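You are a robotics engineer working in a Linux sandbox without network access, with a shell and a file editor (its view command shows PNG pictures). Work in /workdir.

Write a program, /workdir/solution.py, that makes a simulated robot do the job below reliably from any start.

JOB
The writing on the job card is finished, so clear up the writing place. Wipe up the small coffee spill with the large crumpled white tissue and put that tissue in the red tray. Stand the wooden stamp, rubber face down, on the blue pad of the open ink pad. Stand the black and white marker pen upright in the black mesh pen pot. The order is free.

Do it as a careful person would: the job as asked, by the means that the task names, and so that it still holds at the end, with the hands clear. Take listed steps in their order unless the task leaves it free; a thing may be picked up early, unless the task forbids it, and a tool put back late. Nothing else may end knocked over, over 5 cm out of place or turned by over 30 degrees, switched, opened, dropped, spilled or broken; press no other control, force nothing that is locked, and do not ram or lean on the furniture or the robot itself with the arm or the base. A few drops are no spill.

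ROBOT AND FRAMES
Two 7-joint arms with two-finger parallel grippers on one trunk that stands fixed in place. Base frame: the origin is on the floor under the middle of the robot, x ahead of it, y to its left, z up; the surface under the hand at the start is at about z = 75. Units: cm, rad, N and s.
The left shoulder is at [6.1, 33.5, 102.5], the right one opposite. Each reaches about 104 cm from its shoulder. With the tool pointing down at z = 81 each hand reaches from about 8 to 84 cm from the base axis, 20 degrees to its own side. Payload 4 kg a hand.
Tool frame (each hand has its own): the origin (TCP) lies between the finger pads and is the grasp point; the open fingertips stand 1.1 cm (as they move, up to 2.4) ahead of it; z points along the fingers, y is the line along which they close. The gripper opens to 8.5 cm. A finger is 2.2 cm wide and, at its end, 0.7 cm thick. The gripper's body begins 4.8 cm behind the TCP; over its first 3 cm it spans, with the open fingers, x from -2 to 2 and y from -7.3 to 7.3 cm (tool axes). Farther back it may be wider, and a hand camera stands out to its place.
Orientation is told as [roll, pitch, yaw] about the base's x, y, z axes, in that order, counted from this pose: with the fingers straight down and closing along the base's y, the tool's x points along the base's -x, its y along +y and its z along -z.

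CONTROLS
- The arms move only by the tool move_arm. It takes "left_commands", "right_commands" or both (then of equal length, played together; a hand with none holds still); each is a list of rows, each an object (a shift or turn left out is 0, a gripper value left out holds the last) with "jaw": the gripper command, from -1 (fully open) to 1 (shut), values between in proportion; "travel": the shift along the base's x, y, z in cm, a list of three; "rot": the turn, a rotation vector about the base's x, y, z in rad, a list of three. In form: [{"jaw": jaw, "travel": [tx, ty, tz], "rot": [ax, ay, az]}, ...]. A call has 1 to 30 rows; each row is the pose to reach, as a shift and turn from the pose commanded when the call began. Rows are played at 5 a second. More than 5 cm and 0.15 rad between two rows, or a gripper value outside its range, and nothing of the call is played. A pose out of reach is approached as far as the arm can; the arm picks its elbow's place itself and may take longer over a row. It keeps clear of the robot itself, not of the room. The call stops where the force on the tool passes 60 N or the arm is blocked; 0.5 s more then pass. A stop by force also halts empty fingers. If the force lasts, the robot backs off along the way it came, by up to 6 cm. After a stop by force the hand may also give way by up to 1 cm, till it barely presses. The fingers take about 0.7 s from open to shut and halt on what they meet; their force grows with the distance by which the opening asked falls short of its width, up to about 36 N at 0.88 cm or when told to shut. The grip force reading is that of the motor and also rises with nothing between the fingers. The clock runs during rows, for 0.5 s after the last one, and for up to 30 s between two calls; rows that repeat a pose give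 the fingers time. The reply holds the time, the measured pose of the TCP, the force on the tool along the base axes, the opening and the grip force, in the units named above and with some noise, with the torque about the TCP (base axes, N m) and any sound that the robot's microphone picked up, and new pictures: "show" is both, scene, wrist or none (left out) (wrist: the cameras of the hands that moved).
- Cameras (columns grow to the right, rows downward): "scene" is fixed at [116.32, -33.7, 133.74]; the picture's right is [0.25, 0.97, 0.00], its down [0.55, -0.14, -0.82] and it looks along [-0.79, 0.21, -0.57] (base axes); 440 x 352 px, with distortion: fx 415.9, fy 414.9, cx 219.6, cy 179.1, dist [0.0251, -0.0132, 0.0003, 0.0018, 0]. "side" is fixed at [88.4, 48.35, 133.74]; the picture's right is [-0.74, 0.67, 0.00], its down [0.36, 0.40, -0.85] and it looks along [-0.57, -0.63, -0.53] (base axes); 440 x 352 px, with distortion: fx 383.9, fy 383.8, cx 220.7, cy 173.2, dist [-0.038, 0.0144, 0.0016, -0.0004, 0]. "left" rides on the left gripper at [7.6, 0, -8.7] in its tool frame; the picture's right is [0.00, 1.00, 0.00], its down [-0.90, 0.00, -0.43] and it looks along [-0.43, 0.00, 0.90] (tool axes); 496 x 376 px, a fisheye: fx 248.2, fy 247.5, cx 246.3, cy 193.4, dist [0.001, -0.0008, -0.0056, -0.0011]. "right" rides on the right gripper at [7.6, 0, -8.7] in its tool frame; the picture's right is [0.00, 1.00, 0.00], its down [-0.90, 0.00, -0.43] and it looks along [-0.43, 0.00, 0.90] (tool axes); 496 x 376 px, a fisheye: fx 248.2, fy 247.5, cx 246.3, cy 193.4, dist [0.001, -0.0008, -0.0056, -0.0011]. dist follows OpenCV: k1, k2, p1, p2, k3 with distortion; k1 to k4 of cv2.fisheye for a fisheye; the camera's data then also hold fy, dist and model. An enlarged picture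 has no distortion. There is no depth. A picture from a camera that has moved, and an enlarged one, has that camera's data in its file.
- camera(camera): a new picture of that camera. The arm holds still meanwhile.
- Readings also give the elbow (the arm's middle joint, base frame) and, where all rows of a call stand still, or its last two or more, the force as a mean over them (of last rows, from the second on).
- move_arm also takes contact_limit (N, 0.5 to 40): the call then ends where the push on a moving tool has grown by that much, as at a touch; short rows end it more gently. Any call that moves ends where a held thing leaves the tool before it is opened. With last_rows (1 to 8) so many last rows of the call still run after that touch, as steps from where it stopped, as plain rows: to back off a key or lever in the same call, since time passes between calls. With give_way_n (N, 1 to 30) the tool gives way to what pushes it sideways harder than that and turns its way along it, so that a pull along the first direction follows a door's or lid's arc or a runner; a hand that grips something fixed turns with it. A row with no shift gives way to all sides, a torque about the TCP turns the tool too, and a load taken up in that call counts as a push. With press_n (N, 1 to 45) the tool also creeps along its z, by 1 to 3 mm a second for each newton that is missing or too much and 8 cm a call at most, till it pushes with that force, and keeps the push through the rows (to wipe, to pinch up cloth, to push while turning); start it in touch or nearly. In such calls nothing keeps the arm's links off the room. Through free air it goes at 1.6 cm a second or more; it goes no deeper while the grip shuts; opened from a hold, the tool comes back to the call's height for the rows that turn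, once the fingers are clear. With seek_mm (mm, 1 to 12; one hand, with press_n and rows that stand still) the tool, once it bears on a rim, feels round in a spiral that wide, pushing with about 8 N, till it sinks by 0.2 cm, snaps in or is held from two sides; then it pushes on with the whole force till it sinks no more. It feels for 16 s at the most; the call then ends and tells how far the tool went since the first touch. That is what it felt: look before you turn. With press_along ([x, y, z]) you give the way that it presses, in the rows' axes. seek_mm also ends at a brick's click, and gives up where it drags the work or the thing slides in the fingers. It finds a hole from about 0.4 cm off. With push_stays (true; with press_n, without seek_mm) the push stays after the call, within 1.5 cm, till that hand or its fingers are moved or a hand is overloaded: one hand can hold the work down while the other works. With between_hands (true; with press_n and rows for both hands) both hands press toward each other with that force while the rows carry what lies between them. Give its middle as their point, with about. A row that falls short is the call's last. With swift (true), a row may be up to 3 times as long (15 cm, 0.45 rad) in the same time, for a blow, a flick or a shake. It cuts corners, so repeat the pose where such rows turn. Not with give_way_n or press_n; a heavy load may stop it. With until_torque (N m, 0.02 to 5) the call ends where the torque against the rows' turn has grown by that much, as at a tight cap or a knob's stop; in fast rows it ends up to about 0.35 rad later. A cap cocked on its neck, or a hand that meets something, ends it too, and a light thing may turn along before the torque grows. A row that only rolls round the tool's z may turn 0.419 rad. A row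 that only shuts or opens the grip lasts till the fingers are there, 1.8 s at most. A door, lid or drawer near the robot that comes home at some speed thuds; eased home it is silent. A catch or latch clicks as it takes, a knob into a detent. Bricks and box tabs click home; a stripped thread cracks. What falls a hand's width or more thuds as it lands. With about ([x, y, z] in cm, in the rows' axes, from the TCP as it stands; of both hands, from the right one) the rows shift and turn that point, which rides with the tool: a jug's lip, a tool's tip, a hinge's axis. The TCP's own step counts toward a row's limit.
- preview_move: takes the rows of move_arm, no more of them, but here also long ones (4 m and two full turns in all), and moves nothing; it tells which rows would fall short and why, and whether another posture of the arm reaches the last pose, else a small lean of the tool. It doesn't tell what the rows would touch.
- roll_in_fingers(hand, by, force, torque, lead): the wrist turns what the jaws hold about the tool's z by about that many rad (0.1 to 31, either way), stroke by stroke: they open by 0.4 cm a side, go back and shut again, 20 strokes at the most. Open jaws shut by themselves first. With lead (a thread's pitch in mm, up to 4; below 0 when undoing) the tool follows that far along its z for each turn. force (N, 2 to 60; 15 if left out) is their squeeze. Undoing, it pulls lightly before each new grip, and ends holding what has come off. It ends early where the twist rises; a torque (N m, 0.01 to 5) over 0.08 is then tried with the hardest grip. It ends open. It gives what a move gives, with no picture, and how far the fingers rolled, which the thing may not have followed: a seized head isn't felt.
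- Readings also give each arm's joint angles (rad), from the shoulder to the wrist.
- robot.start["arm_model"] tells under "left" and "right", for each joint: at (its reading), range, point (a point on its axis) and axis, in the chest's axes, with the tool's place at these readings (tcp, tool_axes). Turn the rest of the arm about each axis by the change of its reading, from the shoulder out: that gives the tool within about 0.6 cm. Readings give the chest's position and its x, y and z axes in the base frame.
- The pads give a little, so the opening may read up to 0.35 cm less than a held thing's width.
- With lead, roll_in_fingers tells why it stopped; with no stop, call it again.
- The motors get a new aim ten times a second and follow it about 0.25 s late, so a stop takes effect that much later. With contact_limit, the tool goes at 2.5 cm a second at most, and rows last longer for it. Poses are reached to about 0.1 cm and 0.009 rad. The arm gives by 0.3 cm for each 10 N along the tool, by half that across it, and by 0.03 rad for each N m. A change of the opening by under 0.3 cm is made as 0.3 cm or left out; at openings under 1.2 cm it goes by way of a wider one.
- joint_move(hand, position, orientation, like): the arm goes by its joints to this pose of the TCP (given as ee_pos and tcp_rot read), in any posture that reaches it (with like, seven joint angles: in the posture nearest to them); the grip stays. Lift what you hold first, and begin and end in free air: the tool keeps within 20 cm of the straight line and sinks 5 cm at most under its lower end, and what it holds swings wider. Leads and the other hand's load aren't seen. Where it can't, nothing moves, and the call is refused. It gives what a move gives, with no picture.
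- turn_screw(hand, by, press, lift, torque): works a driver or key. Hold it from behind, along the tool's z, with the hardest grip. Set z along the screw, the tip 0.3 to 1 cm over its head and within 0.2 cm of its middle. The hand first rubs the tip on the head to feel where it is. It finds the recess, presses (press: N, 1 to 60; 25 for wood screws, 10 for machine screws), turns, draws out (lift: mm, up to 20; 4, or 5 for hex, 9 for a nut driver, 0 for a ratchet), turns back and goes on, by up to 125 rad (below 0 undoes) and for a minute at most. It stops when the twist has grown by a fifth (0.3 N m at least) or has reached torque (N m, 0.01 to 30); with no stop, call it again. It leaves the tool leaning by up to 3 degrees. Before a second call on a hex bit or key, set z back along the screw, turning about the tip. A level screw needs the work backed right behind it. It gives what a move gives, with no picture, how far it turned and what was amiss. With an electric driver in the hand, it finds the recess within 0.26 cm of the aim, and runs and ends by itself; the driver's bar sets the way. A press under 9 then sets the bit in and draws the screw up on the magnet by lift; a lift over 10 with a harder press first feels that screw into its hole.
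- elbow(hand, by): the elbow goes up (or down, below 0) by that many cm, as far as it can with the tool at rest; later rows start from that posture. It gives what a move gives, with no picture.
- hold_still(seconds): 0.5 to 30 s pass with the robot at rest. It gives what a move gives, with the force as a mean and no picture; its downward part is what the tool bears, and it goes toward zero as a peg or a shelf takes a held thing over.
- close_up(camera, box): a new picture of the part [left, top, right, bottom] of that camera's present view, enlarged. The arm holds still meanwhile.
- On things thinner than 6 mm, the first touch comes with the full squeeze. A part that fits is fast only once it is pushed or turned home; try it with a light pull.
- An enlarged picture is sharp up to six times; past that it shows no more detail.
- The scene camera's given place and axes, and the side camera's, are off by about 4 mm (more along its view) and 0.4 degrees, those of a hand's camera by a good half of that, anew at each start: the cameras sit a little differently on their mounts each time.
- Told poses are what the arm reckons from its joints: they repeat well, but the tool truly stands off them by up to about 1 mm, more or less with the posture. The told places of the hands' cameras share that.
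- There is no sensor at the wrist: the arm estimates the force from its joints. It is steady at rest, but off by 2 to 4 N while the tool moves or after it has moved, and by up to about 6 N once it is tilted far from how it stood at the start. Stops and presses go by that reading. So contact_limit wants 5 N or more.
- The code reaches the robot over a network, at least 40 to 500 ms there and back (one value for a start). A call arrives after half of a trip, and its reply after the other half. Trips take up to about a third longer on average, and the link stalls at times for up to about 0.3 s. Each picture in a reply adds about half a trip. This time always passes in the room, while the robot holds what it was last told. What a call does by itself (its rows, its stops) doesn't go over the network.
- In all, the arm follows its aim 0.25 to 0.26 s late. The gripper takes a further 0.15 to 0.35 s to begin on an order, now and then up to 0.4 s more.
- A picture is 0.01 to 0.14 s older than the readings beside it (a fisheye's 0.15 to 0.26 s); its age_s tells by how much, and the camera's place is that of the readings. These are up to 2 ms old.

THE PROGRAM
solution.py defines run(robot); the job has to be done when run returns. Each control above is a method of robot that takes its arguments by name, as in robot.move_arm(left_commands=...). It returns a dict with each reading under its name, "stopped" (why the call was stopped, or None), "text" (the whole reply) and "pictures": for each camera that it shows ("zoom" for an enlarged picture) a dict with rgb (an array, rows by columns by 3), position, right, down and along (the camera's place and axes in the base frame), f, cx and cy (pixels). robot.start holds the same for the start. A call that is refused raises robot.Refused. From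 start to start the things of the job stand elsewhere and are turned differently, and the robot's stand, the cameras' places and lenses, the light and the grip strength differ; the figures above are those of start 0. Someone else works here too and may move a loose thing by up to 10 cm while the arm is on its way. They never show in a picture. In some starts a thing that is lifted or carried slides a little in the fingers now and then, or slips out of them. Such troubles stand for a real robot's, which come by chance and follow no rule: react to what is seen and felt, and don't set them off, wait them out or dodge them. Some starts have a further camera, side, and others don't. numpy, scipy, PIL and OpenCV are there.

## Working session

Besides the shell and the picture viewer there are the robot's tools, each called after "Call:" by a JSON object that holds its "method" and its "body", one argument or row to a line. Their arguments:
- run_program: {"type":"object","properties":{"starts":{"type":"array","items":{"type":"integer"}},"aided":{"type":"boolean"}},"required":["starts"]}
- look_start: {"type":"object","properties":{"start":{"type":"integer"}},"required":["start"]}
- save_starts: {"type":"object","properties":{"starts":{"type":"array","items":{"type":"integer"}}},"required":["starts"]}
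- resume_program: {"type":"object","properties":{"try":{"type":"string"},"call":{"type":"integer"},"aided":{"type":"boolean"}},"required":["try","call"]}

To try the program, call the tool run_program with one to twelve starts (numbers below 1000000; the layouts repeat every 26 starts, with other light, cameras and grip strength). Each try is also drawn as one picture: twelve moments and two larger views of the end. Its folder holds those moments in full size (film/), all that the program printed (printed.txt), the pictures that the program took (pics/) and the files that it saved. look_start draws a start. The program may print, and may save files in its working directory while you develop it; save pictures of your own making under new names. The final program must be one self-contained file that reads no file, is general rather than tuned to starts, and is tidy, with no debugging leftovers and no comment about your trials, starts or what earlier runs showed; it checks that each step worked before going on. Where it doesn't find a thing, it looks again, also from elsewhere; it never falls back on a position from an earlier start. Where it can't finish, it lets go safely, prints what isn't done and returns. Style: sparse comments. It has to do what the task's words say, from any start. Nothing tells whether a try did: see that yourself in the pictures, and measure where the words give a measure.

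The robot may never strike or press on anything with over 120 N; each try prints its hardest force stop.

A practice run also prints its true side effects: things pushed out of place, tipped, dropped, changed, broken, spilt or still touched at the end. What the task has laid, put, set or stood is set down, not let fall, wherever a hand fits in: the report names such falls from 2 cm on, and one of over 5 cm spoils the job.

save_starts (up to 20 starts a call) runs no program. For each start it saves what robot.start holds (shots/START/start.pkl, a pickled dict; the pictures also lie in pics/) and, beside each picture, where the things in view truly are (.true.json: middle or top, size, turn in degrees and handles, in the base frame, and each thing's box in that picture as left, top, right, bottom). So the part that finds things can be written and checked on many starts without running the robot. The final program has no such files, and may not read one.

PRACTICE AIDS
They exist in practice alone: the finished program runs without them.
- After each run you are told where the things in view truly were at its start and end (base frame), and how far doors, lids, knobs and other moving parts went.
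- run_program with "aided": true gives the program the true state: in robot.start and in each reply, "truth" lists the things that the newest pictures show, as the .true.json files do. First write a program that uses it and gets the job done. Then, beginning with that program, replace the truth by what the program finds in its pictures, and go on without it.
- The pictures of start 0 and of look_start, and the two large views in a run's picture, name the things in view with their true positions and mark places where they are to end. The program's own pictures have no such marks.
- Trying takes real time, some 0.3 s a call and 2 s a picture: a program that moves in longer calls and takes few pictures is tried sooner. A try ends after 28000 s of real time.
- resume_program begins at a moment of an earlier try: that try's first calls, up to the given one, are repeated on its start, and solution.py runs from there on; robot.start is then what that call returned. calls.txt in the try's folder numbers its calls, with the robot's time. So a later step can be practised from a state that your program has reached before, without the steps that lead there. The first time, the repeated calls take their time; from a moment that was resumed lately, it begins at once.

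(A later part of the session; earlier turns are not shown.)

```bash
cd /workdir/dev && wc -l p1.py p2.py p3.py && cat p1.py
```

```text
  419 p1.py
  262 p2.py
  516 p3.py
 1197 total
"""Clears the writing place: stamp onto the ink pad, marker into the pen pot,
spill wiped up with the tissue, tissue into the red tray.

The right arm does the work and finds everything with its hand camera.
Units are cm and rad. A hand pose is [x, y, z, yaw, pitch].
"""
from contextlib import suppress
from dataclasses import dataclass

import cv2
import numpy as np
from scipy import ndimage
from scipy.spatial.transform import Rotation

TABLE = 75.0
UP = np.array([0.0, 0.0, 1.0])
DOWN = np.diag([-1.0, 1.0, -1.0])
WORK_AREA = (16.0, 84.0, -68.0, 36.0)

PAD_SIZE, PAD_TOP = (9.6, 5.8), TABLE + 1.4
TRAY_SIZE, TRAY_FLOOR, TRAY_RIM = (11.0, 8.5), TABLE + 0.4, TABLE + 2.8
POT_RADIUS, POT_FLOOR, POT_RIM = 4.0, TABLE + 0.4, TABLE + 9.8
CARD_SIZE = (12.7, 9.0)
STAMP_BLOCK, STAMP_KNOB, STAMP_HEIGHT = (6.0, 3.2), 6.4, 7.8
MARKER_LENGTH, MARKER_RADIUS, MARKER_CAP, MARKER_PLUG = 13.5, 0.9, 4.9, 0.85


# ---------------------------------------------------------------- geometry

def ramp(value, zero, one):
    return np.clip((value - zero) / (one - zero), 0, 1)


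def wrap(angle, period=2 * np.pi):
    return (angle + period / 2) % period - period / 2


def heading(angle):
    return np.array([np.cos(angle), np.sin(angle), 0.0])


def turn(yaw, pitch=0.0, roll=0.0):
    return Rotation.from_euler("xyz", [roll, pitch, yaw]).as_matrix()


def axes(pose):
    """Tool axes. The camera is on the side opposite to heading(yaw); a pitch above 0 points the fingers to that side."""
    return turn(pose[3], pose[4]) @ DOWN


def pose_at(point, yaw, pitch=0.0, offset=(0.0, 0.0, 0.0)):
    """The hand pose that puts `offset` (tool frame) at `point`."""
    return np.r_[np.asarray(point) - turn(yaw, pitch) @ DOWN @ np.asarray(offset), yaw, pitch]


def shifted(pose, shift):
    return pose + np.r_[shift, 0.0, 0.0]


def apart(a, b):
    return float(np.hypot(a[0] - b[0], a[1] - b[1]))


def box_corners(xs, ys, zs):
    return np.array([[x, y, z] for x in xs for y in ys for z in zs], float)


def finger_reach(width):
    """How far the fingertips stand ahead of the TCP."""
    return np.sqrt(5.7 ** 2 - (width / 2 - 0.6) ** 2) - 3.3


def climb(score, start, steps, halvings=4):
    """Pattern search for a maximum."""
    best, steps = np.array(start, float), np.array(steps, float)
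    top = score(best)
    for _ in range(halvings):
        for _ in range(12):
            before = top
            for step in np.r_[np.diag(steps), -np.diag(steps)]:
                value = score(best + step)
                if value > top:
                    best, top = best + step, value
            if top == before:
                break
        steps /= 2
    return best, top


@dataclass
class Thing:
    at: np.ndarray
    yaw: float = 0.0
    score: float = 0.0
    size: tuple = (0.0, 0.0)
    lying: str = ""

    def local(self, points):
        return (np.asarray(points) - self.at) @ turn(self.yaw)


class Grid:
    def __init__(self, area, step):
        self.step = step
        self.x, self.y = np.meshgrid(np.arange(area[0], area[1] + step / 2, step),
                                     np.arange(area[2], area[3] + step / 2, step), indexing="ij")

    @classmethod
    def around(cls, point, radius, step):
        if point is None:
            return cls(WORK_AREA, step)
        return cls((point[0] - radius, point[0] + radius, point[1] - radius, point[1] + radius), step)

    def points(self, z):
        return np.stack([self.x, self.y, np.full_like(self.x, z)], -1)

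    def disc(self, radius):
        size = 2 * int(round(radius / self.step)) + 1
        return cv2.getStructuringElement(cv2.MORPH_ELLIPSE, (size, size))

    def patch(self, radius, yaw=0.0):
        """Coordinates of a kernel's cells along and across the direction yaw."""
        line = np.arange(-int(radius / self.step), int(radius / self.step) + 1) * self.step
        x, y = np.meshgrid(line, line, indexing="ij")
        return x * np.cos(yaw) + y * np.sin(yaw), y * np.cos(yaw) - x * np.sin(yaw)


# ---------------------------------------------------------------- pictures

class View:
    """A picture with colours taken relative to the green table's."""

    def __init__(self, picture, pose=None, width=None):
        self.camera, self.pose = picture, pose
        self.frame = np.array([picture["right"], picture["down"], picture["along"]], float).T
        rgb = cv2.GaussianBlur(picture["rgb"].astype(np.float32), (0, 0), 0.7) + 2
        r, g, b = rgb.transpose(2, 0, 1)
        green = (g > 1.35 * r) & (g > 0.85 * b) & (g > 25)
        table = np.median(rgb[green], 0) if green.sum() > 200 else np.array([50.0, 110.0, 106.0])
        cast = float(table[2] / table[1] / 0.96)
        r, g, b = r * cast / table[1], g / table[1], b / cast / table[1]
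        self.rgb = np.dstack([r, g, b]).astype(np.float32)
        red, blue = r / g, b / g
        neutral = ramp(red, 0.68, 0.88) * ramp(red, 1.45, 1.25) * ramp(blue, 1.3, 1.15)
        self.maps = {
            "table": ramp(red, 0.9, 0.8) * ramp(blue, 1.2, 1.1) * ramp(blue, 0.75, 0.85) * ramp(g, 0.35, 0.5),
            "blue": ramp(blue, 1.2, 1.4) * ramp(red, 1.1, 0.95),
            "red": ramp(red, 1.4, 1.8) * ramp(blue, 0.68, 0.78),
            "wood": ramp(r / b, 1.25, 1.5) * ramp(red, 0.95, 1.05) * ramp(red, 1.7, 1.55) * ramp(blue, 0.9, 0.82) * ramp(g, 0.25, 0.4),
            "pale": ramp(g, 1.05, 1.45) * ramp(red, 0.84, 0.93) * ramp(r / b, 1.55, 1.35) * ramp(blue, 1.2, 1.1),
            "soaked": ramp(g, 0.55, 0.75) * ramp(red, 0.9, 0.98) * ramp(red, 1.8, 1.55) * ramp(blue, 1.15, 1.05),
            "dark": ramp(g, 1.45, 1.1) * np.maximum(neutral * ramp(r / b, 1.6, 1.35), ramp(g, 0.6, 0.4) * ramp(red, 1.6, 1.3)),
            "warmth": red,
            "stain": ramp(g, 0.95, 0.6) * ramp(red, 0.6, 0.8) * ramp(red, 1.7, 1.5),
        }
        self.maps["tray"] = np.maximum(self.maps["red"], ndimage.binary_fill_holes(self.maps["red"] > 0.5))
        self.clear = self._clear_of_hand(width)

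    def _clear_of_hand(self, width):
        rows, columns = self.rgb.shape[:2]
        clear = np.ones((rows, columns), np.uint8)
        if self.pose is None:
            return clear
        v, u = np.mgrid[:rows, :columns]
        clear[np.hypot(u - self.camera["cx"], v - self.camera["cy"]) > 0.98 * self.camera["f"]] = 0
        tool, tip = axes(self.pose).T, finger_reach(width)
        for side in (-1, 1):
            finger = np.r_[box_corners((-1.35, 1.35), side * (width / 2 + np.array([-0.25, 1.0])), (tip + 0.2, tip - 4.5)),
                           box_corners((-1.5, 1.5), (side * (width / 2 + 1.9),), (tip - 2.5,))]
            links = box_corners((-2, 2.1), side * (width / 2 + np.array([0.0, 2.0, 4.5])), (tip - 4.6, -7.5))
            for part in (finger, links):
                cv2.fillConvexPoly(clear, cv2.convexHull(self.project(self.pose[:3] + part @ tool).astype(np.int32)), 0)
        clear[int(self.project(self.pose[:3] + np.array([0.0, 0.0, -2.5]) @ tool)[1]):] = 0
        return clear

    def project(self, points):
        c = self.camera
        x, y, z = np.moveaxis((np.asarray(points, float) - c["position"]) @ self.frame, -1, 0)
        k = c.get("dist", (0, 0, 0, 0, 0))
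        if c.get("model") == "fisheye":
            r = np.hypot(x, y) + 1e-9
            t = np.minimum(np.arctan2(r, z), 1.4)
            s = t * t
            scale = t * (1 + s * (k[0] + s * (k[1] + s * (k[2] + s * k[3])))) / r
            x, y = x * scale, y * scale
        else:
            z = np.maximum(z, 1e-3)
            x, y = x / z, y / z
            s = np.minimum(x * x + y * y, 1.0)
            scale = 1 + s * (k[0] + s * (k[1] + s * k[4]))
            x, y = (x * scale + 2 * k[2] * x * y + k[3] * (s + 2 * x * x),
                    y * scale + 2 * k[3] * x * y + k[2] * (s + 2 * y * y))
        return np.stack([c["cx"] + c["f"] * x, c["cy"] + c.get("fy", c["f"]) * y], -1)

    def sample(self, image, points):
        """Values of an image at a 2-D array of points, and where these are in plain view."""
        pixels = np.clip(self.project(points), -10, 5000).astype(np.float32)
        values = cv2.remap(image, pixels, None, cv2.INTER_LINEAR, borderMode=cv2.BORDER_REPLICATE)
        return values, cv2.remap(self.clear, pixels, None, cv2.INTER_NEAREST) > 0

    def hide(self, spheres):
        """Leaves out what lies behind spheres that ride with the tool."""
        for sphere in spheres:
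            centre = self.pose[:3] + axes(self.pose) @ sphere[:3]
            radius = self.camera["f"] * sphere[3] / np.linalg.norm(centre - self.camera["position"])
            cv2.circle(self.clear, tuple(int(c) for c in self.project(centre)), int(radius), 0, -1)


def plan_view(views, colour, grid, z, unseen, least=False):
    """A colour map projected onto the level z: the mean over the views, or the least."""
    stack = np.ma.stack([np.ma.masked_array(values, ~seen) for values, seen in
                         (view.sample(view.maps[colour], grid.points(z)) for view in views)])
    return (stack.min(0) if least else stack.mean(0)).filled(unseen).astype(np.float32)


def box(u, v, length, width, middle=0.0):
    return ramp(length / 2 - abs(u - middle), -0.15, 0.15) * ramp(width / 2 - abs(v), -0.15, 0.15)


def ring(u, v, inner, outer):
    r = np.hypot(u, v)
    return ramp(r - inner, -0.15, 0.15) * ramp(outer - r, -0.15, 0.15)


def unit(kernel):
    return kernel / kernel.sum()


def outlined(u, v, length, width, middle=0.0, border=1.2):
    inside = box(u, v, length, width, middle)
    return unit(inside) - unit(box(u, v, length + 2 * border, width + 2 * border, middle) - inside)


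def match(views, near, layers, kernels, period, least, z=TABLE):
    """Finds the place and turn at which kernels(u, v) fit the layers (a colour and the levels it shows at) best."""
    reach = 9.0

    def best(grid, yaws, margin):
        maps = [np.min([plan_view(views, colour, grid, level, 0.45) for level in levels], 0) for colour, *levels in layers]
        found = None
        for yaw in yaws:
            fit = sum(cv2.filter2D(image, -1, kernel.astype(np.float32), borderType=cv2.BORDER_REPLICATE)
                      for image, kernel in zip(maps, kernels(*grid.patch(reach, yaw))))
            if margin:
                fit[:margin] = fit[-margin:] = fit[:, :margin] = fit[:, -margin:] = -1
            cell = np.unravel_index(fit.argmax(), fit.shape)
            if found is None or fit[cell] > found.score:
                found = Thing(np.array([grid.x[cell], grid.y[cell], z]), yaw, float(fit[cell]))
        return found

    rough = best(Grid.around(near, 21, 0.4 if period else 0.2), np.arange(0, period, np.radians(10)) if period else [0.0], 0)
    fine = best(Grid.around(rough.at, reach + 1.2, 0.15), rough.yaw + np.radians(np.arange(-7.5, 8, 1.5) if period else [0]), int(reach / 0.15))
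    return fine if fine.score > least else None


# ---------------------------------------------------------------- finding the things

def find_pad(views, near=None):
    length, width = np.add(PAD_SIZE, 0.75)  # the pad's dark frame looks blue as well
    return match(views, near, [("blue", PAD_TOP)], lambda u, v: [outlined(u, v, length, width)], np.pi, 0.55, PAD_TOP)


def find_tray(views, near=None):
    return match(views, near, [("tray", TRAY_RIM, TABLE)], lambda u, v: [outlined(u, v, *TRAY_SIZE)], np.pi, 0.6, TRAY_FLOOR)


def find_card(views, near=None):
    return match(views, near, [("pale", TABLE)], lambda u, v: [outlined(u, v, *CARD_SIZE)], np.pi, 0.45)


def find_pot(views, near=None):
    def kernels(u, v):
        rim = unit(ring(u, v, 3.5, 4.0)) - 0.65 * unit(ring(u, v, 4.25, 4.9)) - 0.35 * unit(ring(u, v, 2.7, 3.25))
        return [0.7 * rim, 0.3 * (unit(ring(u, v, -1, 3.6)) - unit(ring(u, v, 4.2, 5.2)))]
    return match(views, near, [("dark", POT_RIM - 0.2), ("dark", POT_FLOOR)], kernels, 0, 0.25, POT_FLOOR)


def find_marker(views, near=None):
    """The marker lying down; its yaw points to the cap."""
    barrel = MARKER_LENGTH - MARKER_CAP - MARKER_PLUG

    def kernels(u, v):
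        cap = outlined(u, v, MARKER_CAP, 2 * MARKER_RADIUS, (MARKER_LENGTH - MARKER_CAP) / 2, 0.8)
        plug = outlined(u, v, MARKER_PLUG, 1.6, (MARKER_PLUG - MARKER_LENGTH) / 2, 0.6)
        white = unit(box(u, v, barrel, 1.5, (MARKER_PLUG - MARKER_CAP) / 2))
        return [0.5 * cap + 0.2 * plug, 0.3 * white]
    level = TABLE + MARKER_RADIUS
    return match(views, near, [("dark", level + 0.2), ("pale", level + 0.4)], kernels, 2 * np.pi, 0.58, level)


def find_spill(views, near=None):
    def kernels(u, v):
        return [0.6 * unit(ring(u, v, -1, 0.9)) - 0.6 * unit(ring(u, v, 2.4, 3.4)), 0.4 * unit(ring(u, v, 2.4, 3.4))]
    spill = match(views, near, [("stain", TABLE), ("table", TABLE)], kernels, 0, 0.72)
    if spill:
        grid = Grid.around(spill.at, 2.6, 0.1)
        stain = plan_view(views, "stain", grid, TABLE, 0) > 0.4
        if stain.any():
            spill.at = grid.points(TABLE)[stain].mean(0)
    return spill


def blob_shape(points):
    """Middle, direction, length and width of a cloud of points on a level."""
    middle = points.mean(0)
    along = np.linalg.eigh(np.cov((points - middle)[:, :2].T))[1][:, 1]
    thing = Thing(middle, float(np.arctan2(along[1], along[0])))
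    low, high = np.percentile(thing.local(points), [1, 99], axis=0)
    thing.at = middle + turn(thing.yaw) @ ((low + high) / 2)
    thing.size = tuple((high - low)[:2])
    return thing


def find_tissue(views, near=None, card=None, colour="pale"):
    """A pale, narrow blob. Broad pale things (card, mug, cloth, tub) and the marker are taken away first."""
    grid, level = Grid.around(near, 22, 0.2), TABLE + 1.4
    pale = plan_view(views, colour, grid, level, -1, least=True)
    unseen = pale < 0
    mask = cv2.morphologyEx((pale > 0.4).astype(np.uint8), cv2.MORPH_CLOSE, grid.disc(0.2))
    solid = ndimage.binary_fill_holes(cv2.morphologyEx(mask, cv2.MORPH_CLOSE, grid.disc(0.4))).astype(np.uint8)
    broad = np.zeros_like(mask)
    for yaw in np.radians(np.arange(0, 90, 7.5)):
        broad |= cv2.morphologyEx(solid, cv2.MORPH_OPEN, (box(*grid.patch(5, yaw), 5.8, 5.8) > 0.5).astype(np.uint8))
    mask[cv2.dilate(broad, grid.disc(0.4)) > 0] = 0
    if card:
        eye = views[-1].camera["position"]
        behind = eye + (grid.points(level) - eye) * (eye[2] - TABLE) / (eye[2] - level)
        u, v, _ = np.moveaxis(card.local(behind), -1, 0)
        mask[box(u, v, CARD_SIZE[0] + 1, CARD_SIZE[1] + 1) > 0.5] = 0
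    labels, count = ndimage.label(cv2.morphologyEx(mask, cv2.MORPH_OPEN, grid.disc(0.4)))
    ground = np.maximum(plan_view(views, "table", grid, level, 0.5), plan_view(views, "red", grid, level, 0))
    warmth = plan_view(views, "warmth", grid, level, 1.0)
    found = []
    for label in range(1, count + 1):
        blob = labels == label
        blob &= warmth > min(np.percentile(warmth[blob], 75) - 0.07, 0.96)  # glare on the table is greener
        area = blob.sum() * grid.step ** 2
        if not 5 < area < 60:
            continue
        thing = blob_shape(grid.points(level)[blob])
        border = (cv2.dilate(blob.astype(np.uint8), grid.disc(1.4)) > cv2.dilate(blob.astype(np.uint8), grid.disc(0.6)))
        thing.score = float(ground[border].mean() * ramp(area, 3, 14 if colour == "pale" else 8) * ramp(thing.size[0], 17, 14)
                            * ramp(thing.size[1], 1.2, 2.0) * ramp(thing.size[1], 9, 3.5) * (1 - unseen[border].mean()))
        if near is not None:
            thing.score *= float(ramp(apart(thing.at, near), 45, 0))
        found.append(thing)
    best = max(found, key=lambda thing: thing.score, default=None)
    return best if best and best.score > 0.4 else None


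def lathe(*rings):
    angles = np.linspace(0, 2 * np.pi, 14, endpoint=False)
    return np.array([[r * np.cos(a), r * np.sin(a), z] for z, r in rings for a in angles])


STAMP_PARTS = [box_corners((-2.85, 2.85), (-1.45, 1.45), (0.6, 2.3)), lathe((2.3, 0.9), (4.9, 0.85)),
               lathe((4.9, 0.85), (STAMP_KNOB, 1.52), (7.6, 1.35), (STAMP_HEIGHT, 0.4))]
STAMP_POINTS = np.concatenate(STAMP_PARTS) - STAMP_KNOB * UP
STAMP_SPLITS = np.cumsum([len(part) for part in STAMP_PARTS])[:-1]
# The stamp's resting attitudes, with the knob's height; when it lies, its foot is toward +x.
STAMP_RESTS = {"": (np.eye(3), STAMP_KNOB),
               "side": (turn(0, -np.pi / 2) @ turn(np.pi / 2), 1.6),
               "end": (turn(0, -np.pi / 2 - 0.33), 1.6)}


class Outline:
    """Tells how well the stamp, in some pose, covers the wood-coloured patch near a point of a view."""

    def __init__(self, view, point, ignore=None):
        self.view = view
        around = view.project(point + box_corners((-8, 8), (-8, 8), (-2, 2)))
        self.corner = np.clip(around.min(0), 0, np.array(view.clear.shape[::-1]) - 8).astype(int)
        far = np.maximum(around.max(0).astype(int), self.corner + 8)
        window = np.s_[self.corner[1]:far[1], self.corner[0]:far[0]]
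        wood = (view.maps["wood"][window] > 0.5).astype(np.uint8)
        wood = cv2.morphologyEx(wood, cv2.MORPH_CLOSE, np.ones((3, 3), np.uint8))
        labels, count = ndimage.label(ndimage.binary_fill_holes(wood))
        areas = np.bincount(labels.ravel(), minlength=2)[1:]
        self.counts = view.clear[window] > 0
        if ignore is not None:
            self.counts &= ~ignore[window] | (labels > 0)
        wood = np.isin(labels, 1 + np.flatnonzero(areas > 0.1 * areas.max())).astype(np.float32)
        blur = 0.2 * view.camera["f"] / np.linalg.norm(point - view.camera["position"])
        self.wood = cv2.GaussianBlur(wood, (0, 0), blur) * self.counts
        self.area = self.wood.sum()

    def overlap(self, knob, attitude):
        pixels = (self.view.project(knob + STAMP_POINTS @ attitude.T) - self.corner) * 8
        drawn = np.zeros(self.wood.shape, np.uint8)
        for part in np.split(pixels.astype(np.int32), STAMP_SPLITS):
            cv2.fillConvexPoly(drawn, cv2.convexHull(part), 1, shift=3)
        drawn = (drawn > 0) & self.counts
        shared = self.wood[drawn].sum()
        return shared / max(1, np.count_nonzero(drawn) + self.area - shared)


def find_stamp(views, near=None, ground=lambda point: TABLE):
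    """The stamp, standing or lying; its place is that of the knob."""
    grid = Grid.around(near, 21, 0.25)
    found = []
    for view in views:
        wood = (plan_view([view], "wood", grid, TABLE + 3, 0) > 0.5).astype(np.uint8)
        labels, count = ndimage.label(cv2.morphologyEx(wood, cv2.MORPH_CLOSE, grid.disc(0.5)))
        for label in range(1, count + 1):
            if not 7 < (labels == label).sum() * grid.step ** 2 < 50:
                continue
            middle = grid.points(TABLE + 3)[labels == label].mean(0)
            outline, floor = Outline(view, middle), ground(middle)
            for lying, (attitude, height) in STAMP_RESTS.items():
                def fit(p):
                    return outline.overlap(np.array([p[0], p[1], floor + height]), turn(p[2]) @ attitude)
                yaws = np.arange(0, 2 * np.pi if lying else np.pi, np.pi / 6)
                first = max((np.r_[(middle - (3.4 if lying else 0) * heading(yaw))[:2], yaw] for yaw in yaws), key=fit)
                p, score = climb(fit, first, (0.8, 0.8, 0.25))
                seen = view.sample(view.maps["wood"], (middle + box_corners((-3, 0, 3), (-3, 0, 3), (0,)))[None])[1].mean()
                score *= (0.96 if lying else 1) * (0.7 + 0.3 * seen)
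                found.append(Thing(np.array([p[0], p[1], floor + height]), p[2], score, lying=lying))
    best = max(found, key=lambda thing: thing.score, default=None)
    return best if best and best.score > 0.5 else None
```

```bash
cd /workdir/dev && cat p2.py
```

```text
def held_stamp(view, knob, attitude):
    """Refines the pose of the stamp in the fingers; returns knob, attitude and the fit."""
    tool = axes(view.pose)
    outline = Outline(view, knob - 3 * attitude[:, 2], ignore=view.maps["dark"] > 0.5)

    def placed(p):
        swing = Rotation.from_rotvec(p[3] * tool[:, 1]).as_matrix()
        return knob + tool @ p[:3], swing @ attitude @ turn(p[4])

    def fit(p):
        return outline.overlap(*placed(p)) - 0.01 * (p[0] ** 2 + 10 * p[1] ** 2 + p[2] ** 2) - 0.15 * min(abs(p[3]), 0.2)
    firsts = [np.array([0, 0, slide, swing, 0.0]) for slide in (0, 0.8) for swing in np.radians(np.arange(-60, 61, 10))]
    p, score = max((climb(fit, first, (0.3, 0.15, 0.4, 0.1, 0.15)) for first in sorted(firsts, key=fit)[-2:]), key=lambda r: r[1])
    return (*placed(p), score)


def held_marker(view, grip, free, cap_out):
    """The marker's angle from the tool's z toward its x and its free end (tool frame), from where its
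    colours change. `grip` is the gripped point and `free` the length that was left ahead of it."""
    tool = axes(view.pose)
    eye = (view.camera["position"] - view.pose[:3]) @ tool
    bearings = np.radians(np.arange(-62, 18, 0.1))
    rays = eye * [1, 0, 1] + 14 * np.stack([np.sin(bearings), 0 * bearings, np.cos(bearings)], -1)
    strip = rays[:, None] + np.linspace(-0.45, 0.45, 7)[:, None] * [0, 1, 0]
    profile = np.log(np.median(view.sample(view.rgb, view.pose[:3] + strip @ tool.T)[0], 1))
    total = np.r_[np.zeros((1, 3)), np.cumsum(profile, 0)]
    edges = np.cumsum(np.maximum(0, np.abs(ndimage.gaussian_filter1d(profile, 3, 0, order=1)).max(1) - 0.015))
    angle, ahead, aside = (a.ravel() for a in np.meshgrid(np.radians(np.arange(-30, 66, 1.0)),
                                                          free + np.arange(-2.5, 2.6, 0.1), np.arange(-0.6, 0.7, 0.15)))
    along, normal = np.stack([np.sin(angle), np.cos(angle)], -1), np.stack([np.cos(angle), -np.sin(angle)], -1)
    end = grip[[0, 2]] + ahead[:, None] * along + aside[:, None] * normal

    def index(back):
        ray = end - back * along + 0.85 * normal - eye[[0, 2]]
        return np.clip((np.arctan2(ray[:, 0], ray[:, 1]) - bearings[0]) / (bearings[1] - bearings[0]), 14, len(bearings) - 15).astype(int)

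    def mean(a, b):
        a, b = np.minimum(a, b), np.maximum(a, b) + 1
        return (total[b] - total[a]) / (b - a)[:, None]

    def rise(i):
        return (mean(i + 1, i + 4) - mean(i - 4, i - 1) + mean(i + 1, i + 12) - mean(i - 12, i - 1)) / 2
    outer, inner = (MARKER_CAP, MARKER_PLUG) if cap_out else (MARKER_PLUG, MARKER_CAP)
    tip, first, second = index(0), index(outer), index(MARKER_LENGTH - inner)
    score = (np.clip(-rise(first)[:, 1], -1, 1.2) + 0.7 * np.clip(rise(second)[:, 1], -1, 1.2)
             + 0.7 * np.clip(rise(tip).max(1), -1, 1.0) + 0.5 * np.clip((mean(first, second) - mean(tip, first))[:, 1], -1, 1.2)
             - np.maximum(0, edges[tip - 9] - edges[first + 9]) - 0.6 * aside ** 2 - 0.03 * (ahead - free) ** 2)
    best = score.argmax()
    return float(angle[best]), np.array([end[best, 0], 0, end[best, 1]]), float(score[best])


def stain_left(view, centre):
    """Area, worst place and seen share of what is browner than the table round `centre`."""
    grid = Grid.around(centre, 8, 0.1)
    points = grid.points(TABLE)
    rgb, seen = view.sample(view.rgb, points)
    others = np.maximum.reduce([view.sample(view.maps[name], points)[0] for name in ("red", "blue", "pale", "soaked")])
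    seen &= cv2.dilate((others > 0.5).astype(np.uint8), grid.disc(0.6)) == 0
    if not seen.any():
        return 0.0, centre, 0.0
    distance = np.hypot(grid.x - centre[0], grid.y - centre[1])
    brown = ndimage.gaussian_filter(np.log(rgb[..., 1] / rgb[..., 2]), 1.5)
    brown -= np.median(brown[seen])
    stain = seen & (distance < 5.5) & (brown > 0.05)
    worst = points.reshape(-1, 3)[ndimage.gaussian_filter(stain * brown ** 2, 8).argmax()] if stain.any() else centre
    return float(stain.sum() * grid.step ** 2), worst, float(seen[distance < 3].mean())


def tissue_in_tray(view, tray):
    """Whether the soaked tissue shows inside the tray's rim and hardly any of it beyond."""
    grid = Grid.around(tray.at, 9, 0.1)
    labels, _ = ndimage.label(plan_view([view], "soaked", grid, TRAY_RIM, 0) > 0.5)
    u, v, _ = np.moveaxis(tray.local(grid.points(TRAY_RIM)), -1, 0)
    inside, outside = (box(u, v, *np.add(TRAY_SIZE, more)) > 0.5 for more in (-1.0, 0.6))
    areas = np.bincount(labels[inside], minlength=2)[1:] * grid.step ** 2
    tissue = np.isin(labels, 1 + np.flatnonzero(areas > 0.5))
    return areas.max() > 2.5 and (tissue & ~outside).sum() * grid.step ** 2 < 1.0


# ---------------------------------------------------------------- room for the hand

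class Room:
    """Obstacles: whatever no camera has seen through to the bare table counts as taken."""

    def __init__(self):
        self.grid = Grid((8, 96, -88, 52), 1.0)
        self.levels = np.arange(TABLE + 0.5, TABLE + 40)
        self.cells = np.stack([self.grid.points(z) for z in self.levels], 2)
        self.solid = self.cells[..., 2] < TABLE + 28
        self.distance = None

    def carve(self, view):
        bare = cv2.erode((view.maps["table"] > 0.5).astype(np.uint8) & view.clear, np.ones((5, 5), np.uint8), borderValue=0)
        u, v = np.round(view.project(self.cells[self.solid])).T
        u, v = np.clip(u, 0, bare.shape[1] - 1).astype(int), np.clip(v, 0, bare.shape[0] - 1).astype(int)
        self.solid[self.solid] = bare[v, u] == 0
        self.solid = np.logical_and.accumulate(self.solid, 2)
        self.distance = None

    def forget(self, point, radius):
        self.solid[np.hypot(self.grid.x - point[0], self.grid.y - point[1]) < radius] = False
        self.distance = None

    def near_edge(self):
        return int(np.argmax((~self.solid[..., 0]).sum(1) > 25))

    def gaps(self, points):
        if self.distance is None:
            solid = self.solid.copy()
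            solid[:self.near_edge() + 4] = False
            self.distance = ndimage.distance_transform_edt(~solid)
        return ndimage.map_coordinates(self.distance, (points - self.cells[0, 0, 0]).T, order=1, mode="nearest")


def hand_spheres(width, fingers):
    """The hand as spheres (x, y, z, radius) in the tool frame."""
    spheres = [(0, 0, -7, 3.3), (0, 0, -11, 4.4), (0, 0, -16, 4.8), (0, 0, -22, 4.8), (0, 0, -30, 5.5),
               (8.2, 0, -10, 2.7), (-5, 0, -10.5, 3.0)]
    for side in (-1, 1):
        spheres += [(6, 2 * side, -16, 3.3), (0, side * (width / 4 + 3.2), -6.3, 2.2)]
        if fingers:
            spheres += [(0, side * (width / 2 + 1.3), -3, 1.8), (0, side * (width / 2 + 0.4), finger_reach(width) - 1.1, 1.2)]
    return np.array(spheres, float)


# ---------------------------------------------------------------- the arm

class Setback(Exception):
    """A step went wrong; the task it belongs to can be begun again."""


class OutOfReach(Setback):
    pass


def between(start, poses, stride, swing):
    path = []
    for pose in poses:
        change = pose - start
        count = max(1, int(np.ceil(max(np.linalg.norm(change[:3]) / stride, np.hypot(*change[3:]) / swing))))
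        path += [start + change * (k + 1) / count for k in range(count)]
        start = pose
    return path


class Arm:
    def __init__(self, robot, side):
        self.robot, self.side = robot, side
        self._note(robot.start, np.zeros(5), False)
        chest = np.array(robot.start["chest position"])
        model = robot.start["arm_model"][side]
        joints = np.array(model["point"])
        self.shoulder = chest + joints[1]
        self.span = np.linalg.norm(joints[3] - joints[1]) + np.linalg.norm(joints[5] - joints[3])
        self.hand_length = np.linalg.norm(model["tcp"] - joints[5])

    def _note(self, reply, aim, played):
        """Takes in a reply. Rows count from the last aim if the arm got there, else from the reading."""
        roll, pitch, yaw = reply[self.side + "_tcp_rot"]
        self.reply = reply
        self.pose = np.r_[reply[self.side + "_ee_pos"], aim[3] + wrap(yaw - aim[3]), pitch]
        error = self.pose - aim
        there = played and np.linalg.norm(error[:3]) < 0.4 and np.abs([roll, *error[3:]]).max() < 0.015
        self.aim, self.tool = (aim, axes(aim)) if there else (self.pose, turn(yaw, pitch, roll) @ DOWN)

    @property
    def width(self):
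        return self.reply[self.side + "_gripper_width"]

    @property
    def force(self):
        return np.array(self.reply[self.side + "_contact_force"])

    def strain(self, pose):
        """A cost that grows as the elbow or the wrist's roll nears the end of its range."""
        x, y, z = pose[:3] - self.hand_length * axes(pose)[:, 2] - self.shoulder
        stretch = np.sqrt(x * x + y * y + z * z) / self.span
        roll = pose[3] + 2.5 - 0.8 * np.arctan2(y, x)
        excess = np.array([(stretch - 0.92) / 0.015, (stretch - 0.965) / 0.004, (0.45 - stretch) / 0.025, (abs(roll) - 2.3) / 0.15])
        return float((np.maximum(excess, 0) ** 2).sum())

    def _rows(self, path, width=None):
        rows, last = [], np.zeros(3)
        for pose, opening in zip(path, np.broadcast_to(width, len(path))):
            vector = Rotation.from_matrix(axes(pose) @ self.tool.T).as_rotvec()
            other = vector * (1 - 2 * np.pi / max(np.linalg.norm(vector), 1e-6))
            last = min(vector, other, key=lambda v: np.linalg.norm(v - last))
            rows.append({"travel": (pose - self.aim)[:3].tolist(), "rot": last.tolist()})
            if opening is not None:
                rows[-1]["jaw"] = float(np.clip(1 - opening / 4.25, -1, 1))
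        return {self.side + "_commands": rows}

    def can_reach(self, poses):
        try:
            reply = self.robot.preview_move(**self._rows(between(self.pose, poses, 30, 0.7)))
        except self.robot.Refused:
            return False
        return "fall short" not in reply["text"]

    def play(self, path, width=None, **options):
        """Plays poses as rows; returns why the arm stopped early, if it did."""
        for first in range(0, len(path), 30):
            rows = path[first:first + 30]
            last = first + 30 >= len(path)
            extra = {key: value for key, value in options.items() if last or key != "show"}
            try:
                reply = self.robot.move_arm(**self._rows(rows, width), **extra)
            except self.robot.Refused as refusal:
                raise Setback(f"a move was refused: {refusal}") from None
            self._note(reply, rows[-1], not reply["stopped"])
            if reply["stopped"]:
                return reply["stopped"]
        return None

    def must_play(self, path, width=None, **options):
        stopped = self.play(path, width, **options)
        if stopped:
            raise Setback(stopped)

    def move(self, *poses, stride=4.0, width=None, look=False):
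        """A move through free air; with look, returns the hand camera's view at its end."""
        path = between(self.pose, poses, stride, 0.033 * max(stride, 3))
        self.must_play(path + path[-1:] * 2 * look, width, **({"show": "wrist"} if look else {}))
        error = self.pose - poses[-1]
        if np.linalg.norm(error[:3]) > 1.5 or np.abs(error[3:]).max() > 0.12:
            raise OutOfReach("the arm fell short of its aim")
        return self._view(self.reply) if look else None

    def take_posture(self, pose, joints):
        """Goes to a pose in the posture nearest to these joint angles, if it can."""
        try:
            reply = self.robot.joint_move(hand=self.side, position=pose[:3].tolist(), orientation=[0.0, pose[4], pose[3]], like=joints)
        except self.robot.Refused:
            return False
        self._note(reply, pose, False)
        return True

    def feel(self, goal, stride=0.5, limit=6):
        """Moves toward the goal till something is touched; returns the distance left."""
        for _ in range(3):
            resting = self.force
            stopped = self.play(between(self.pose, [goal], stride, 0.1), contact_limit=limit)
            left = float(np.linalg.norm(self.pose[:3] - goal[:3]))
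            if stopped and "force" not in stopped:
                raise Setback(stopped)
            if not stopped or left < 0.3:
                break
            stopped = self.play(between(self.pose, [self.pose + (goal - self.pose) * min(1, 0.5 / left)], 0.17, 0.1), contact_limit=limit)
            if stopped or np.linalg.norm(self.force - resting) > limit:
                break
        return float(np.linalg.norm(self.pose[:3] - goal[:3]))

    def grip(self, width):
        self.play([self.aim] * 5, width)
        if self.reply[self.side + "_gripper_force"] < 5 and abs(self.width - width) > 0.5:
            self.play([self.aim] * 3, width)
        return self.width

    def _view(self, reply):
        return View(reply["pictures"][self.side], self.pose, self.width)
```

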